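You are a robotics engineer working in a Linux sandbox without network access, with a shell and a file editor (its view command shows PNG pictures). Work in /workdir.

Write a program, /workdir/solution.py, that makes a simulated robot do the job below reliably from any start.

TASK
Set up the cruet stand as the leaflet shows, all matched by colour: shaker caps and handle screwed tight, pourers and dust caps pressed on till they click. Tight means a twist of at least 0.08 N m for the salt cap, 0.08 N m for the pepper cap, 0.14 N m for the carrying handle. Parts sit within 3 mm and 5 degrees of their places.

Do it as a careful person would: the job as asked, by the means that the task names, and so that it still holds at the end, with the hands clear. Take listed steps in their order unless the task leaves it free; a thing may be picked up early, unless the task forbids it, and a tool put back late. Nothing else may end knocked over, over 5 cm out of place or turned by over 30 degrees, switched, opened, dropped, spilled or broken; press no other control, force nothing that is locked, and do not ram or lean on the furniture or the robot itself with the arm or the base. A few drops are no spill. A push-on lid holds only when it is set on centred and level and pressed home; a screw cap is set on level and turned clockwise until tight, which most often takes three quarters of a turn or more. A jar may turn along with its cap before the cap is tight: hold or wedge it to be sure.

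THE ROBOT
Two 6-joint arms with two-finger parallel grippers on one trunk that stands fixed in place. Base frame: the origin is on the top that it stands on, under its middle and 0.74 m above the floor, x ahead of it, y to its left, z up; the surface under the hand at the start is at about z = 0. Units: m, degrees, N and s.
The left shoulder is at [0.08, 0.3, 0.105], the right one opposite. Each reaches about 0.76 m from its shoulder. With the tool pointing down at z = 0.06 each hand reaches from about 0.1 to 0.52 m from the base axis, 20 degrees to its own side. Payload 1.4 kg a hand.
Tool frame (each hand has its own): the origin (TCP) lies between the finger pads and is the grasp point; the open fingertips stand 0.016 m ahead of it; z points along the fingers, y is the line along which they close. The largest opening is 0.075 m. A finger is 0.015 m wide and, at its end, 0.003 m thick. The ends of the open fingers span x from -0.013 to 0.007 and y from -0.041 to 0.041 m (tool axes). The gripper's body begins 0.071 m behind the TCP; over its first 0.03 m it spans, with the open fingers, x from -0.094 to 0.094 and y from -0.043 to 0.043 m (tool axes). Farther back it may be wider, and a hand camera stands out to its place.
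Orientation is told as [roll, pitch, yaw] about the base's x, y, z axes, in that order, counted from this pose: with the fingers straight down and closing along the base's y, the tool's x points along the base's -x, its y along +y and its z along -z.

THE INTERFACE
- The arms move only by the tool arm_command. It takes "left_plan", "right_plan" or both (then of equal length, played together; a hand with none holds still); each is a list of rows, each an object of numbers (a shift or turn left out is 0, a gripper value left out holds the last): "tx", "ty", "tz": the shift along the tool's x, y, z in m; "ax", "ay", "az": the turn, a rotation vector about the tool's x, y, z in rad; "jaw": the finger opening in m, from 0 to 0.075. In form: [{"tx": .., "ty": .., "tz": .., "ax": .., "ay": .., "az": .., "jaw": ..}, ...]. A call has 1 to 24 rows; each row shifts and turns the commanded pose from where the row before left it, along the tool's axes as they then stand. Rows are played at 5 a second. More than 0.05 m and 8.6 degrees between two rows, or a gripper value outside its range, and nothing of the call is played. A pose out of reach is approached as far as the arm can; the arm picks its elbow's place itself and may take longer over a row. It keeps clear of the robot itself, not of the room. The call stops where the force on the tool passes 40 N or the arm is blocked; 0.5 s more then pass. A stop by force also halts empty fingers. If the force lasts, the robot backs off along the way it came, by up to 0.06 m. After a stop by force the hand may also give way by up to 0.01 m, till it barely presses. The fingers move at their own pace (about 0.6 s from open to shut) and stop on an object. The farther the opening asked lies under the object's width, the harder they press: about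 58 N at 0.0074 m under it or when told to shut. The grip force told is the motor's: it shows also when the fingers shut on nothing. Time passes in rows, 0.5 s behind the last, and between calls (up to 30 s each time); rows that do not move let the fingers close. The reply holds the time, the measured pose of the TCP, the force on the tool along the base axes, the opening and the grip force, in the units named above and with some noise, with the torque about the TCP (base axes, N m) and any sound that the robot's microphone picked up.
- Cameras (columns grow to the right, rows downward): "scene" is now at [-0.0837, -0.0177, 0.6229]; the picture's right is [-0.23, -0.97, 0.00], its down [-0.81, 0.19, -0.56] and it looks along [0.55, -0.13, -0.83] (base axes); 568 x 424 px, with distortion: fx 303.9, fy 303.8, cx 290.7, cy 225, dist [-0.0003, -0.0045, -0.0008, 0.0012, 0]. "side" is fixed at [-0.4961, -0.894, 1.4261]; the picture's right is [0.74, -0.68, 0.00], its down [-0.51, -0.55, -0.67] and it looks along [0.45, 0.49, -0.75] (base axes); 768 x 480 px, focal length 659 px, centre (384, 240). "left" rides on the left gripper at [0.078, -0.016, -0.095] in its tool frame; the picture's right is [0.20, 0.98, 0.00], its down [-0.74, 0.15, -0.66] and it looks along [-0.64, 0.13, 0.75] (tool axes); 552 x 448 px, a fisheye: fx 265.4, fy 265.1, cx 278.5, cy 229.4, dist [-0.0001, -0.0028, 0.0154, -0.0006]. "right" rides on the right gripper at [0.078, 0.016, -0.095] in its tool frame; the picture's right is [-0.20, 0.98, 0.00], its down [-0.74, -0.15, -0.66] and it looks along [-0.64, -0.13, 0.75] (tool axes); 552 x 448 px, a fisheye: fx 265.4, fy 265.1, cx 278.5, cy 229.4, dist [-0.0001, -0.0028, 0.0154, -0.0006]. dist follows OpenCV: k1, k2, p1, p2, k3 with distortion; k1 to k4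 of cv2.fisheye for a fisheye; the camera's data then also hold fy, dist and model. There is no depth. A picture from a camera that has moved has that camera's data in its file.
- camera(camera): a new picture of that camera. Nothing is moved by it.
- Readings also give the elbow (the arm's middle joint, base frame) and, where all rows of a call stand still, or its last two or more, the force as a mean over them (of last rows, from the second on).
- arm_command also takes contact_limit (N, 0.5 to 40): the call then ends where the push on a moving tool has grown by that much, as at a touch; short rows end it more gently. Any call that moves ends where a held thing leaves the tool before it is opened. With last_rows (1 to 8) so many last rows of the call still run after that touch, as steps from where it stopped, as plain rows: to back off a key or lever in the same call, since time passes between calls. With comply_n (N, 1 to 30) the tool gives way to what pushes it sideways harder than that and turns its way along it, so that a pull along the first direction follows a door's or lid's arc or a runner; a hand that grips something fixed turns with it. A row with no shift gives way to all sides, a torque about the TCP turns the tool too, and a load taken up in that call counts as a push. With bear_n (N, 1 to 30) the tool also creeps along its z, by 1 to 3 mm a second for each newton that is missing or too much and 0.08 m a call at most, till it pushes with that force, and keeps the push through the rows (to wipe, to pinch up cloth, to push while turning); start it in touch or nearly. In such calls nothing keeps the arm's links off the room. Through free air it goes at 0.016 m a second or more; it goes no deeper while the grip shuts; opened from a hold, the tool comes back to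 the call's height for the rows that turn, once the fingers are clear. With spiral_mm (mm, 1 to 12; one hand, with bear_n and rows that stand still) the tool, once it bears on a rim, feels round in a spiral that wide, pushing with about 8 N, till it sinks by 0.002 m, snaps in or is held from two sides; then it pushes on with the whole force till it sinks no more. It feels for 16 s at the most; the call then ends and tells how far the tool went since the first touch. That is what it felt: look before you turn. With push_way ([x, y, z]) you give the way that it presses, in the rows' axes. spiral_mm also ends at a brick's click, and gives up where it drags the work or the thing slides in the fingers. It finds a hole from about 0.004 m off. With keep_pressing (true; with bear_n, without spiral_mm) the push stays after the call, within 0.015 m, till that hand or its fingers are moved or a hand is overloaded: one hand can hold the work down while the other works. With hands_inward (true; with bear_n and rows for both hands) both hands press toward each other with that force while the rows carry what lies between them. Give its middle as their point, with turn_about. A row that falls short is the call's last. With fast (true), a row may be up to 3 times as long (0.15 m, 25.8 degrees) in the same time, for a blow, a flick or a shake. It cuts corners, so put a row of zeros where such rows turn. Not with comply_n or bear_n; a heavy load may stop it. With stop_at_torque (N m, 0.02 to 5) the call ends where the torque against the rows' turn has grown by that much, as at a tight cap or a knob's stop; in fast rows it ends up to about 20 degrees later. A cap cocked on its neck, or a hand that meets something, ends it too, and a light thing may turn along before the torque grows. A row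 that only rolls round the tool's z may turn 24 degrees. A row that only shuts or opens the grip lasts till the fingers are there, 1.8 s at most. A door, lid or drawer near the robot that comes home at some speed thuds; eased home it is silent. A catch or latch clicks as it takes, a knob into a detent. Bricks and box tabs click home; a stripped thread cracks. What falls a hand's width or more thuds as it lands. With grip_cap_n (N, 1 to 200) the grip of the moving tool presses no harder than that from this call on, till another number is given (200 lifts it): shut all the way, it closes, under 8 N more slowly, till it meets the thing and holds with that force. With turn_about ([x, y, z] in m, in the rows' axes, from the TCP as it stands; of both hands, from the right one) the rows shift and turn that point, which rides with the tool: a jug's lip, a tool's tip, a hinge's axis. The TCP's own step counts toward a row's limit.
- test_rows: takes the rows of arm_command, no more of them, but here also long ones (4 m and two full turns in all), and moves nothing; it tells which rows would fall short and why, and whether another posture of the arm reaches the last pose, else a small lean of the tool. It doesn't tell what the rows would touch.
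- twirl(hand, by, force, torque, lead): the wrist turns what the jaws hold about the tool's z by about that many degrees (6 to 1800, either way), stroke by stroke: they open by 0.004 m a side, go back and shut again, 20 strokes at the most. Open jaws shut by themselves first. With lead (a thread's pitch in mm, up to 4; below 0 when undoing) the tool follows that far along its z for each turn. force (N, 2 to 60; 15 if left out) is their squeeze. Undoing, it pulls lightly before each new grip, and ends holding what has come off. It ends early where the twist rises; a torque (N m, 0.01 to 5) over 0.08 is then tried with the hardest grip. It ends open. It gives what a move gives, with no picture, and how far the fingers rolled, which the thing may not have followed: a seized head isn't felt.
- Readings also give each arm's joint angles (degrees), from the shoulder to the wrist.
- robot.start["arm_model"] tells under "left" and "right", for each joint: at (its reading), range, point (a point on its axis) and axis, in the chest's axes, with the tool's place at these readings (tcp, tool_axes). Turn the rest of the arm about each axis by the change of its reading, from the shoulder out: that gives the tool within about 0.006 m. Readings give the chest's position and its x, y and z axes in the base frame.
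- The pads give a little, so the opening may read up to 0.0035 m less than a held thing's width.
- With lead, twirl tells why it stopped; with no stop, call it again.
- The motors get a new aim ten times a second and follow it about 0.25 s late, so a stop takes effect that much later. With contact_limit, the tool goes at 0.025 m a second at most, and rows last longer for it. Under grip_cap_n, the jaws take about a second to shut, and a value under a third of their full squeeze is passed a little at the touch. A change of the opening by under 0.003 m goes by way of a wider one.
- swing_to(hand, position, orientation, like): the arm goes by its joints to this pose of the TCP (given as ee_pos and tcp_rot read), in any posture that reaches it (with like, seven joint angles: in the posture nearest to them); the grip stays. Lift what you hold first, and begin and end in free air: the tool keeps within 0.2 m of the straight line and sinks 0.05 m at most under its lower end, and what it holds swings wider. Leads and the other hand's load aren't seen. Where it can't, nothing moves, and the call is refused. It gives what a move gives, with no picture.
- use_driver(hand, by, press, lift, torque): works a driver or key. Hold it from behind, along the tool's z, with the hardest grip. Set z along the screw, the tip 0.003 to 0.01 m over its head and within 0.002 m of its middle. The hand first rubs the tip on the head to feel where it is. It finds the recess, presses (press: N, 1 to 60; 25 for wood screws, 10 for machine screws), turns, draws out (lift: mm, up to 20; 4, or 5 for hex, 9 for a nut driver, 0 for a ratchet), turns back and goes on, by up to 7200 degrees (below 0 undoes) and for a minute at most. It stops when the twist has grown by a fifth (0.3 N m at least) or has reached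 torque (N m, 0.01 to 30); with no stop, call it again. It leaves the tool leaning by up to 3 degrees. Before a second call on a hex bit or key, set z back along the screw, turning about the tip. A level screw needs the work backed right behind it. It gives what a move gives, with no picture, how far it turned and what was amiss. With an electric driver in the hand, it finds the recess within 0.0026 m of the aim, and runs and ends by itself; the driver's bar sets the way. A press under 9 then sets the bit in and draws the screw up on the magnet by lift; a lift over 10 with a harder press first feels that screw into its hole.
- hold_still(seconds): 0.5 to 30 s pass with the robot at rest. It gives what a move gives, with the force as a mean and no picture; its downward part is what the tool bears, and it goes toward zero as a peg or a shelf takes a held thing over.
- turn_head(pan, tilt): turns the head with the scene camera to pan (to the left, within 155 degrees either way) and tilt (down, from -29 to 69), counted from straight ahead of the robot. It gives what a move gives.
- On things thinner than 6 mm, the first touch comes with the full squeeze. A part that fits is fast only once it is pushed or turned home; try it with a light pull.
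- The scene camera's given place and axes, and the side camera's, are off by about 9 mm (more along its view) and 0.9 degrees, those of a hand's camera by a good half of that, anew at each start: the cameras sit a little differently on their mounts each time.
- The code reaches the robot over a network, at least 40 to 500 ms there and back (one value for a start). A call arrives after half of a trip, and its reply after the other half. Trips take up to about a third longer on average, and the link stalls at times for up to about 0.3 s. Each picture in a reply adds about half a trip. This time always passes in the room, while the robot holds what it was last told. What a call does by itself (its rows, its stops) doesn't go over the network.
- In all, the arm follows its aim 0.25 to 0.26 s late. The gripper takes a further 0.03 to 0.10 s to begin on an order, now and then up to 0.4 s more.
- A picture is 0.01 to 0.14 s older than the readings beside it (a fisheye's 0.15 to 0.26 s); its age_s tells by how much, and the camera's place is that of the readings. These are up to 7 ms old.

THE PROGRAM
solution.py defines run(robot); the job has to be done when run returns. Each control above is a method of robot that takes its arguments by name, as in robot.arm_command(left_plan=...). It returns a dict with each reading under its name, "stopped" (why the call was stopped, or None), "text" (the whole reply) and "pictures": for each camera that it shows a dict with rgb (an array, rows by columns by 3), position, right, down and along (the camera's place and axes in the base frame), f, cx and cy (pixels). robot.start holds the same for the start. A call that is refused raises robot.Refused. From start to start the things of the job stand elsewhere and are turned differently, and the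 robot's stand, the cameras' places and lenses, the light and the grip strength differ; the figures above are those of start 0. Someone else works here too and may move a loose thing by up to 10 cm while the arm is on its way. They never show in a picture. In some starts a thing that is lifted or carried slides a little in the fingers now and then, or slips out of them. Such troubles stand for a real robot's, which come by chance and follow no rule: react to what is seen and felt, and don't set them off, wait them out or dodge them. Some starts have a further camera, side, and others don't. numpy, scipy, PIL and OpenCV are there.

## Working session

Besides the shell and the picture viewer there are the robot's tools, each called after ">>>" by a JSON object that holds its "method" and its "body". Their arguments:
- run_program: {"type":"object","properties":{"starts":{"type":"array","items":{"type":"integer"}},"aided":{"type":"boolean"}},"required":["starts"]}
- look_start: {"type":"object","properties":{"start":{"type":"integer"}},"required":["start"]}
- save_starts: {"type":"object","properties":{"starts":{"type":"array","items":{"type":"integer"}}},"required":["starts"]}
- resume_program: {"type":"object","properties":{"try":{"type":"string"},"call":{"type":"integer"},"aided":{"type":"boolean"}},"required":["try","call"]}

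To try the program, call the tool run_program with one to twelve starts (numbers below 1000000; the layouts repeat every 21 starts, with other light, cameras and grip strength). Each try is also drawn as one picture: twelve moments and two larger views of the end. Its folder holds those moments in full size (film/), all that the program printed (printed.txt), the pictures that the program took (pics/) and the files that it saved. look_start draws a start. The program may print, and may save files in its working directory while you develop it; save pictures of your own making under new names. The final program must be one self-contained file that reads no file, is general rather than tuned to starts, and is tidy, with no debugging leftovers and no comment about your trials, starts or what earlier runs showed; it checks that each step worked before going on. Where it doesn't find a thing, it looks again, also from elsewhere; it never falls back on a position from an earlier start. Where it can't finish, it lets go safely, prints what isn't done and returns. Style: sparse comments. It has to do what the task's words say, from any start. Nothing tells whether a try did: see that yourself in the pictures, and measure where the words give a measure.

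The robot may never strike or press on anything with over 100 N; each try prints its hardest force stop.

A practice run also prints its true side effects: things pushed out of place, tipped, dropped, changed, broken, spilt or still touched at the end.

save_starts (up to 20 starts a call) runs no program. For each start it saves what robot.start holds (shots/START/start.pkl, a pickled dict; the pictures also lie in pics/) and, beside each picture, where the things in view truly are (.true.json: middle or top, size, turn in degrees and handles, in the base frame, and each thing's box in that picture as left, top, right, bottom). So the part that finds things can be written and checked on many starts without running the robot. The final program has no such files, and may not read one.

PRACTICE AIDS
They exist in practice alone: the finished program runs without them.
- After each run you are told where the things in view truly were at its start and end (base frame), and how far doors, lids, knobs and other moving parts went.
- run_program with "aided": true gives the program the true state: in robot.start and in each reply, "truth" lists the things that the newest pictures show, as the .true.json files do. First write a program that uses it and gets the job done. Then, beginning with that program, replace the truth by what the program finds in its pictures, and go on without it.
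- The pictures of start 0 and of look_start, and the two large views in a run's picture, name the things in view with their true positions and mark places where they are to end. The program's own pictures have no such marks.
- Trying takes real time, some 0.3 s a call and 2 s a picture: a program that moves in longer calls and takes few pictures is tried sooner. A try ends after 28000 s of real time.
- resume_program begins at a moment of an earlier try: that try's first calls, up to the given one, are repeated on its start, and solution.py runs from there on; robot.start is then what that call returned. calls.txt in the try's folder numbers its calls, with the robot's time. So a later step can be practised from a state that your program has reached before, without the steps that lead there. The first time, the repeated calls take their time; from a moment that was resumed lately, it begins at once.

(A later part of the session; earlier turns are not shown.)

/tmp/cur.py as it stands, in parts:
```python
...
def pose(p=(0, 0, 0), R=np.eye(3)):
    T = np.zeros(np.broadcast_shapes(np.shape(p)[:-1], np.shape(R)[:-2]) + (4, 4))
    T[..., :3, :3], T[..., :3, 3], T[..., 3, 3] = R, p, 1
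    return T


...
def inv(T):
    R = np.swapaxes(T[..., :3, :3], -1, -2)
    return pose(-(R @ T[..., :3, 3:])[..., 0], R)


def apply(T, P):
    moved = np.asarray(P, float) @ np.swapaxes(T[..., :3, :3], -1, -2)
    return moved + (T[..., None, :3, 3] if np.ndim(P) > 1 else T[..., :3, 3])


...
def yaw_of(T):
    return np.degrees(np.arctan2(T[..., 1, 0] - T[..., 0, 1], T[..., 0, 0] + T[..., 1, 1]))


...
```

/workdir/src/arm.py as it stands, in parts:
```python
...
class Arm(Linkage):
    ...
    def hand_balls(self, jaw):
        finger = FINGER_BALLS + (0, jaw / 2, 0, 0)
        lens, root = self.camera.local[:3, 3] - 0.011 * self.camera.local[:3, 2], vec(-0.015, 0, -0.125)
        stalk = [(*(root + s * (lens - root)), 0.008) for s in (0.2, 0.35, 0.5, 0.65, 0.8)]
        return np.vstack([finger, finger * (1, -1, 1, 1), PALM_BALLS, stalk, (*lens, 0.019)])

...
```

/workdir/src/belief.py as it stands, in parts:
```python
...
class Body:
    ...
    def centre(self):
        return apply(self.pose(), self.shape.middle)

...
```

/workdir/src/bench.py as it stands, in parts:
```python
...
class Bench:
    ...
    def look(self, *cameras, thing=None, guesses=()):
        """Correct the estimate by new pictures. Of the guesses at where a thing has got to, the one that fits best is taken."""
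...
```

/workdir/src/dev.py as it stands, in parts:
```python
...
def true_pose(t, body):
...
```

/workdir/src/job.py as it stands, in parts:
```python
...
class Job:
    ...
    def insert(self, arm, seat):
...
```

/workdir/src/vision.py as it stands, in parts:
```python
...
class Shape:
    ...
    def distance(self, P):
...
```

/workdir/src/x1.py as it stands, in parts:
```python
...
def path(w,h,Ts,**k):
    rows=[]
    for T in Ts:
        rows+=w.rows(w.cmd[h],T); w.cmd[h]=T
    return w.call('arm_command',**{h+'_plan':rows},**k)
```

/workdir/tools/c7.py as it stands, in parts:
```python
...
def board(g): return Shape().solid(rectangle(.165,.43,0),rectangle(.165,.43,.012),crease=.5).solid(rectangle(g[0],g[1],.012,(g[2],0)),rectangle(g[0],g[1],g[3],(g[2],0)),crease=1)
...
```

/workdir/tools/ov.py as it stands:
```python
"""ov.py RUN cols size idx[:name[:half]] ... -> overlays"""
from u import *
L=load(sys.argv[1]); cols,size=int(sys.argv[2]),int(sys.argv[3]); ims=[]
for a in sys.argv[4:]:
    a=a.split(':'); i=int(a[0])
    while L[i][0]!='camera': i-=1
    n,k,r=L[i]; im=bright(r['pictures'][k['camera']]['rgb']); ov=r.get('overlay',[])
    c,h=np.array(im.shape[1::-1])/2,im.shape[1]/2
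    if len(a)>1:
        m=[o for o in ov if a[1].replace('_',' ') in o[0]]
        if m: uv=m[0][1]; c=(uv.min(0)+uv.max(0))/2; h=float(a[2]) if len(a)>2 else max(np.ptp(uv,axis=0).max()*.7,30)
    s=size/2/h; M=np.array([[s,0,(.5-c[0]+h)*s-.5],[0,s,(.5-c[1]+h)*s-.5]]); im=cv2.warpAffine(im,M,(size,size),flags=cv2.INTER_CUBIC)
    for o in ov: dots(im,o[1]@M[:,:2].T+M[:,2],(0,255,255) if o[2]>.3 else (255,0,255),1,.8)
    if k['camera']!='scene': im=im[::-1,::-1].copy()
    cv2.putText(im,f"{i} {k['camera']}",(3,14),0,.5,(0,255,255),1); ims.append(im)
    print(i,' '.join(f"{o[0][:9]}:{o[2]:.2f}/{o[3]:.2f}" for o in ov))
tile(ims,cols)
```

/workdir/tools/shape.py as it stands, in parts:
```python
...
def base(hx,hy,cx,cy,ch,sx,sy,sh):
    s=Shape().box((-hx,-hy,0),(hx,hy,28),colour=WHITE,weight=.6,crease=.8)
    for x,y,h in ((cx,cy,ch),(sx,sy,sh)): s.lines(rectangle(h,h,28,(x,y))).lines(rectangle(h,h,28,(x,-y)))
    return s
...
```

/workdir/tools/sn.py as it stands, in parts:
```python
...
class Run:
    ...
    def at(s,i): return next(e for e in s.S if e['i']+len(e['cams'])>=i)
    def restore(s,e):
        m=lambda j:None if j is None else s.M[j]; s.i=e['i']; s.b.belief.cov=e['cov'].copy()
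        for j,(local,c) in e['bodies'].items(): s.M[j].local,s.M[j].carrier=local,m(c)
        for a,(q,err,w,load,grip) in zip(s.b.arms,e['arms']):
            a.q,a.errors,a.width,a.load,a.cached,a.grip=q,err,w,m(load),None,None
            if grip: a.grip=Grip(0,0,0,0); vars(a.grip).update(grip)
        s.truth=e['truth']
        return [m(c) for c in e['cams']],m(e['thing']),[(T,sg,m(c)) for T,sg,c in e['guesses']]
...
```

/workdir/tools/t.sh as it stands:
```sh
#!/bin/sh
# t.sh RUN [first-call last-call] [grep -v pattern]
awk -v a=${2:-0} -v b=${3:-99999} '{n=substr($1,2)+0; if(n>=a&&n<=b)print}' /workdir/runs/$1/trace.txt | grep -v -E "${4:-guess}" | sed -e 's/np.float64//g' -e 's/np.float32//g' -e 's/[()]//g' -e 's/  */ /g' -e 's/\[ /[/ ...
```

```bash
cd /workdir/tools; ./t.sh 020_start100 660 740 "guess" | cut -c1-140; python3 ov.py 020_start100 4 400 666:vinegar_dust 669:vinegar_dust 671:vinegar_dust 678:vinegar_dust
```

```text
[660 1329s] sees oil dust cap [0.7, 0.97, 1.0, 0.68, 1.0, 1.0] 
[660 1329s] released | est [-0 0.2 -0.1] t0.1 y-29.5 true [0 0 -0] t0 y98
[660 1329s] DONE | est [-0 0.2 -0.1] t0.1 y-29.5 true [0 0 -0] t0 y98
[660 1329s] == vinegar dust cap 
[660 1329s] pick right -40 11.0 
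[664 1341s] sees vinegar dust cap [0.71, 0.95, 1.0] 
[666 1345s] sees vinegar dust cap [0.58, 0.99, 1.0] 
[666 1345s] reach miss [0.9 -2.9 -0] 
[667 1348s] width 14.3 15.0 
[669 1350s] sees vinegar dust cap [0.84, 1.0, 0.68] 
[669 1350s] hold changed [-3.6 -0.2 3.3] 1.1 
[671 1356s] sees vinegar dust cap [0.72, 1.0, 0.67] 
[671 1356s] hold changed [-4.7 -0.6 8.8] 5.5 
[673 1356s] sees vinegar pourer [0.25, 1.0, 0.22] 
[676 1364s] no viewpoint left 1 
[679 1368s] sees vinegar dust cap [0.64, 1.0, 0.64, 0.07, 0.11, 0.79] 
[679 1368s] hold changed [0.3 0 -0.2] 0.2 
[684 1377s] sees vinegar dust cap [0.67, 1.0, 0.67, 0.07, 0.07, 0.64] 
[684 1377s] hold changed [-0 0 0.1] 1.0 
[684 1377s] entry miss [0.1 -2.3] tilt 1.1 yaw 0.0 h 11.3 | est [-0.2 -3.6 24.3] t1.8 y-15.0 true [-3 -3 38] t4 y-161
[689 1386s] sees vinegar dust cap [0.67, 1.0, 0.67, 0.1, 0.14, 0.67] 
[689 1386s] hold changed [0.3 -0.1 -0.4] 1.3 
[689 1386s] entry miss [-0.6 -2.2] tilt 0.9 yaw 0.2 h 9.7 | est [-0.5 -3.7 22.7] t1.9 y-14.8 true [-3 -4 36] t5 y-160
[697 1402s] sees vinegar dust cap [0.71, 1.0, 0.65, 0.07, 0.12, 0.65] 
[697 1402s] hold changed [0.3 -0.1 -0.2] 2.3 
[697 1402s] entry miss [-1 -1.9] tilt 2.3 yaw 0.0 h 9.0 | est [-1.2 -3.6 22] t3.0 y-15.0 true [-4 -4 35] t6 y-161
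[703 1413s] sees vinegar dust cap [0.8, 1.0, 0.68, 0.07, 0.15, 0.85] 
[703 1413s] hold changed [0.2 0.1 0.5] 1.1 
[703 1413s] entry miss [0.1 -1.7] tilt 1.2 yaw -0.0 h 5.9 | est [0.2 -2.3 18.9] t2.1 y-15.0 true [-2 -2 32] t9 y-161
[711 1429s] sees vinegar dust cap [0.78, 1.0, 0.68, 0.07, 0.14, 0.68] 
[711 1429s] hold changed [0 -0.1 -0.1] 0.5 
[711 1429s] entry miss [0.2 -2] tilt 0.5 yaw -0.1 h 10.6 | est [-0.2 -3.3 23.6] t1.8 y-15.1 true [-2 -3 37] t9 y-161
[712 1435s] in 8 | est [1.5 -0.2 11.1] t0.6 y-15.3 true [0 0 25] t9 y-161
[715 1438s] sees vinegar dust cap [0.73, 1.0, 0.66, 0.16, 0.32, 0.51] 
[715 1438s] hold changed [1.4 -0.1 -1.6] 0.9 
[715 1438s] down | est [2.2 -1.2 -2.6] t0.9 y-15.1 true [1 -1 9] t10 y-161
[716 1442s] push 5 [0.5 -0.1 3.9] | est [-0.8 0.2 -9.7] t2.0 y-15.1 true [0 0 1] t11 y-161
[717 1444s] push 9 [1.4 3.8 12.2] | est [2 0.7 -12.8] t1.1 y-15.1 true [0 0 -0] t9 y-161
[723 1450s] sees vinegar dust cap [0.71, 1.0, 1.0, 0.64, 1.0, 1.0] 
[723 1450s] released | est [0 -0.4 0.9] t0.2 y-15.0 true [0 0 1] t0 y-159
[728 1464s] sees vinegar dust cap [0.63, 0.99, 1.0] 
[730 1468s] sees vinegar dust cap [0.69, 0.88, 1.0] 
[730 1468s] reach miss [-0.7 0 1.8] 
[732 1473s] TEXT snap 
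[732 1473s] push 3.0 [0.8 0.4 3.9] | est [0.1 -0.4 0.8] t0.2 y-14.7 true [0 0 -0] t0 y-160
[736 1478s] sees vinegar dust cap [0.65, 0.99, 1.0] 
[736 1478s] DONE | est [0.1 -0 -0.4] t0.0 y-14.6 true [0 0 -0] t0 y-160
[736 1478s] == carrying handle 
[736 1478s] pick left 80 100.0 
[740 1488s] POOR VIEW 0 0.00 
[740 1488s] sees carrying handle [0.82, 0.74, 1.0] 
666 board:0.05/0.00 base:0.66/0.95 vinegar d:0.58/0.99 carrying :0.37/0.36
669 board:0.01/0.00 base:0.67/0.87 pepper ca:0.51/0.99 vinegar c:0.66/0.67 vinegar d:0.84/1.00 carrying :0.39/0.42
671 board:0.60/0.00 base:0.64/0.81 pepper sh:0.91/1.00 oil cruet:0.54/0.74 vinegar c:0.69/1.00 oil poure:0.48/1.00 vinegar p:0.24/1.00 oil dust :0.68/1.00 vinegar d:0.72/1.00 carrying :0.61/0.58
678 board:0.58/0.00 base:0.66/0.76 oil cruet:0.59/0.79 vinegar c:0.74/1.00 oil poure:0.48/1.00 vinegar p:0.65/1.00 oil dust :0.64/1.00 vinegar d:0.64/1.00 carrying :0.62/0.65
```

View /workdir/out/m.png

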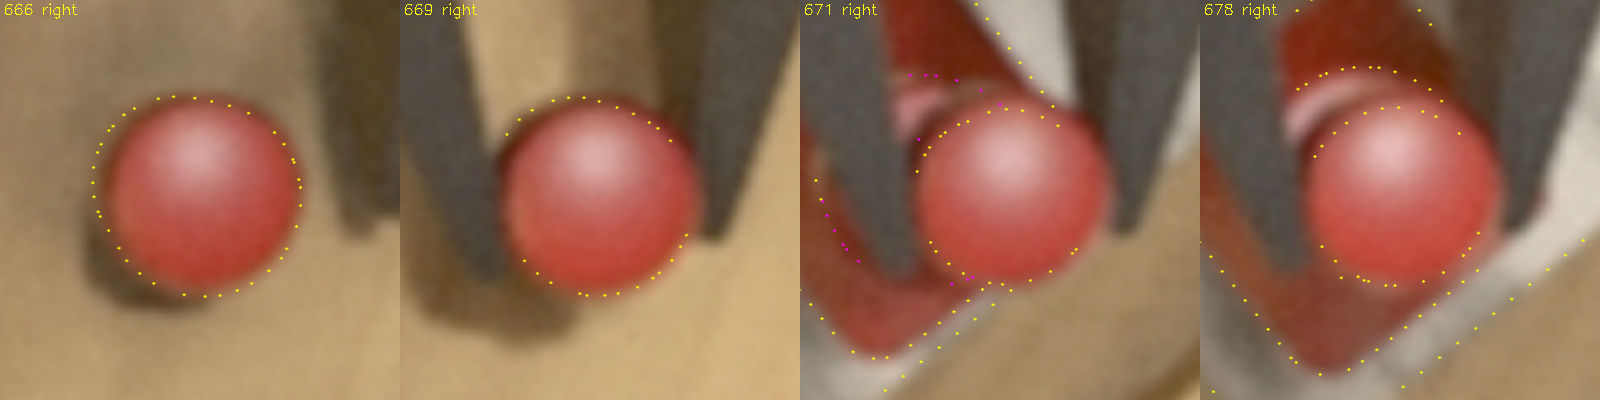

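```bash
cd /workdir/tools; cat > /tmp/h2.py <<'E'
import sys; sys.path.insert(0,'/workdir/tools')
from sn import *
R=Run('020_start101'); b=R.b; b.ceiling=0
for i in (259,262,264,294,337):
    e=R.at(i); cams,t,_=R.restore(e); a=cams[0]; b.look(*cams,thing=t)
    H=a.hand_balls(a.width); P=apply(inv(b.board.pose())@a.pose(),H[:,:3]); d=b.board.shape.distance(P)-H[:,3]; k=d.argmin()
    TB=true_pose(R.truth['cruet base'],b.base); TO=true_pose(R.truth['cruet board'],b.board)
    print(i,'nearest',1000*d[k],1000*P[k],'cap on board',1000*apply(inv(b.board.pose()),t.centre()),'true',1000*apply(inv(TO),R.truth[t.name]['centre']),'base on board',1000*b.base.local[:3,3],yaw_of(b.base.local))
E
python3 /tmp/h2.py; cat ../runs/020_start*/trace.txt | grep -E "reach miss|\] (stroke|pick|width)" | sed 's/[][]/ /g' | awk '/reach miss/{n++; if(n>1) print n,$5,$6,$7; next} {n=0}' | sort -k4 -n | awk '{printf "%s:%s ",$1,$4}'; python3 ov.py 020_start101 3 500 259 262 294
```

```text
259 nearest 28.629980929001665 [-175.24 -187.48   40.29] cap on board [-199.63 -211.05    7.92] true [-194. -210.    8.] base on board [36.29  1.32 11.93] -0.16468205984164083
262 nearest 6.186222896062519 [-171.62 -200.51   15.83] cap on board [-199.56 -211.03    7.91] true [-194. -210.    8.] base on board [36.29  1.31 11.93] -0.16526625862480177
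264 nearest 6.075820484441996 [-171.65 -200.71   15.55] cap on board [-199.5  -211.03    7.9 ] true [-194. -210.    8.] base on board [36.28  1.31 11.93] -0.1671234872271701
294 nearest 4.98241187795685 [-170.21 -225.08   15.79] cap on board [-200.25 -211.32    7.96] true [-194. -210.    8.] base on board [36.14  1.21 11.91] -0.16746652326599715
337 nearest 8.241373693851758 [-174.7  -203.82   11.7 ] cap on board [-200.31 -209.78    8.08] true [-194. -210.    8.] base on board [36.26  1.23 11.74] -0.11795591566864709
2:-3.9 2:-3.7 2:-3.7 2:-3.5 2:-3.4 2:-3.4 4:-3.3 2:-3.1 2:-3.1 3:-2.9 2:-2.8 2:-2.7 2:-2.5 2:-2.4 2:-2.2 2:-2.2 2:-2. 2:-2. 2:-1.9 3:-1.9 2:-1.8 2:-1.7 2:-1.6 2:-1.6 2:-1.6 2:-1.5 2:-1.5 2:-1.5 2:-1.4 2:-1.4 2:-1.4 2:-1.3 2:-1.3 2:-1.2 2:-1.2 2:-1.2 2:-1.2 3:-1.2 2:-1.1 2:-1.1 3:-1.1 2:-1. 2:-1. 2:-0.9 2:-0.9 2:-0.9 3:-0.9 2:-0.8 2:-0.7 2:-0.7 2:-0.7 2:-0.7 2:-0.7 3:-0.7 3:-0.7 2:-0.6 2:-0.6 2:-0.6 2:-0.6 2:-0.6 2:-0.6 2:-0.6 2:-0.6 3:-0.6 2:-0.5 4:-0.5 2:-0.4 2:-0.4 2:-0.4 2:-0.4 2:-0.4 2:-0.4 2:-0.4 2:-0.3 2:-0.3 2:-0.3 2:-0.3 2:-0.3 2:-0.3 2:-0.3 3:-0.3 2:-0.2 2:-0.2 2:-0.2 2:-0.2 2:-0.1 2:-0.1 2:-0.1 2:-0.1 2:-0.1 2:0. 2:0. 2:0.1 2:0.1 2:0.1 2:0.1 2:0.1 2:0.1 2:0.2 2:0.2 2:0.2 2:0.2 2:0.2 2:0.2 2:0.2 2:0.3 2:0.3 2:0.3 3:0.3 3:0.3 2:0.4 2:0.4 2:0.4 2:0.4 3:0.4 2:0.5 2:0.5 2:0.5 2:0.5 2:0.5 2:0.5 2:0.6 2:0.6 2:0.6 2:0.7 2:0.7 2:0.7 2:0.7 2:0.8 2:0.8 3:0.8 2:0.9 2:0.9 2:0.9 2:1. 2:1. 2:1. 3:1. 2:1.1 2:1.1 2:1.2 2:1.2 2:1.3 2:1.3 2:1.3 2:1.4 2:1.4 2:1.5 3:1.5 3:1.5 2:1.6 2:1.6 2:1.8 2:2.4 2:2.6 2:2.8 2:2.9 3:4.6 6:8.5 5:9.2 4:9.3 3:9.4 2:9.7 6:10.2 5:10.5 4:11.1 3:11.8 2:12.1 259 board:0.46/0.00 pepper ca:0.50/0.57 vinegar c:0.72/1.00 vinegar p:0.71/1.00 carrying :0.26/0.56
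262 board:0.17/0.00 pepper ca:0.47/0.49 vinegar c:0.71/0.99 vinegar p:0.65/1.00 carrying :0.51/0.59
294 board:0.35/0.00 pepper ca:0.42/0.60 vinegar d:0.83/1.00
```

View /workdir/out/m.png

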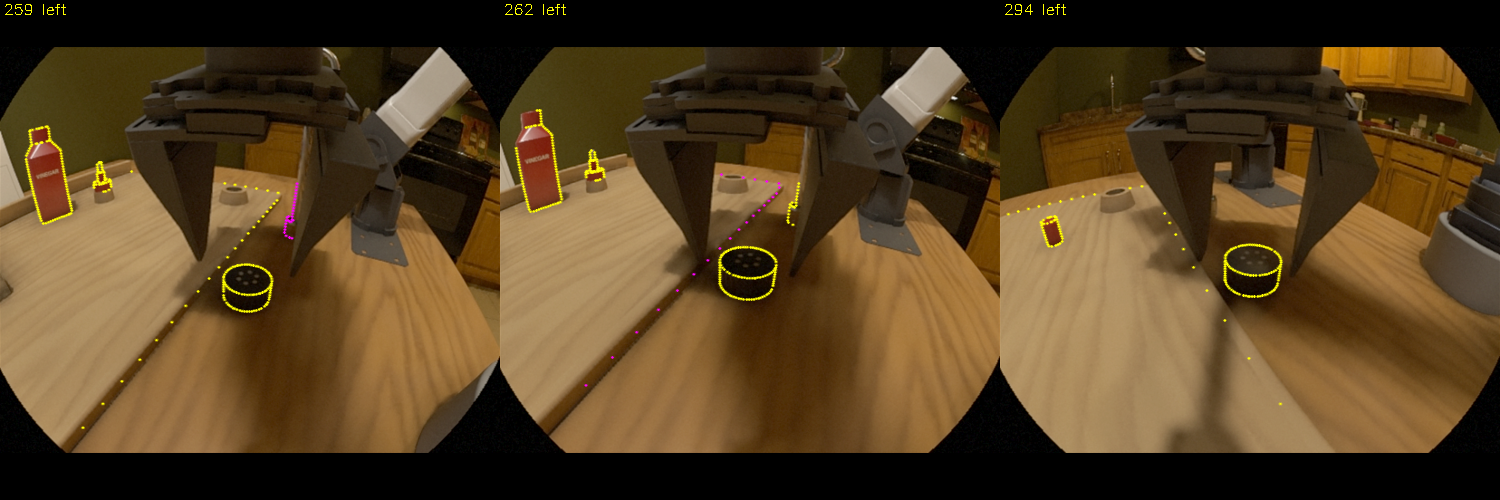

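```bash
cd /workdir; ls; wc -l src/*; cat build.sh
```

```text
build.sh
old
out
pics
runs
shots
solution.py
src
start0
tools
   208 src/arm.py
   319 src/belief.py
   290 src/bench.py
   129 src/dev.py
   294 src/find.py
   166 src/geo.py
   394 src/job.py
    14 src/main.py
    90 src/parts.py
   125 src/plan.py
    95 src/things.py
   214 src/vision.py
    33 src/x0.py
   166 src/x1.py
    26 src/x2.py
    23 src/x3.py
    30 src/x4.py
    52 src/x5.py
    36 src/x6.py
    34 src/x7.py
  2738 total
#!/bin/sh
cd /workdir/src && for f in "$@"; do cat $f.py; done > /workdir/solution.py
```

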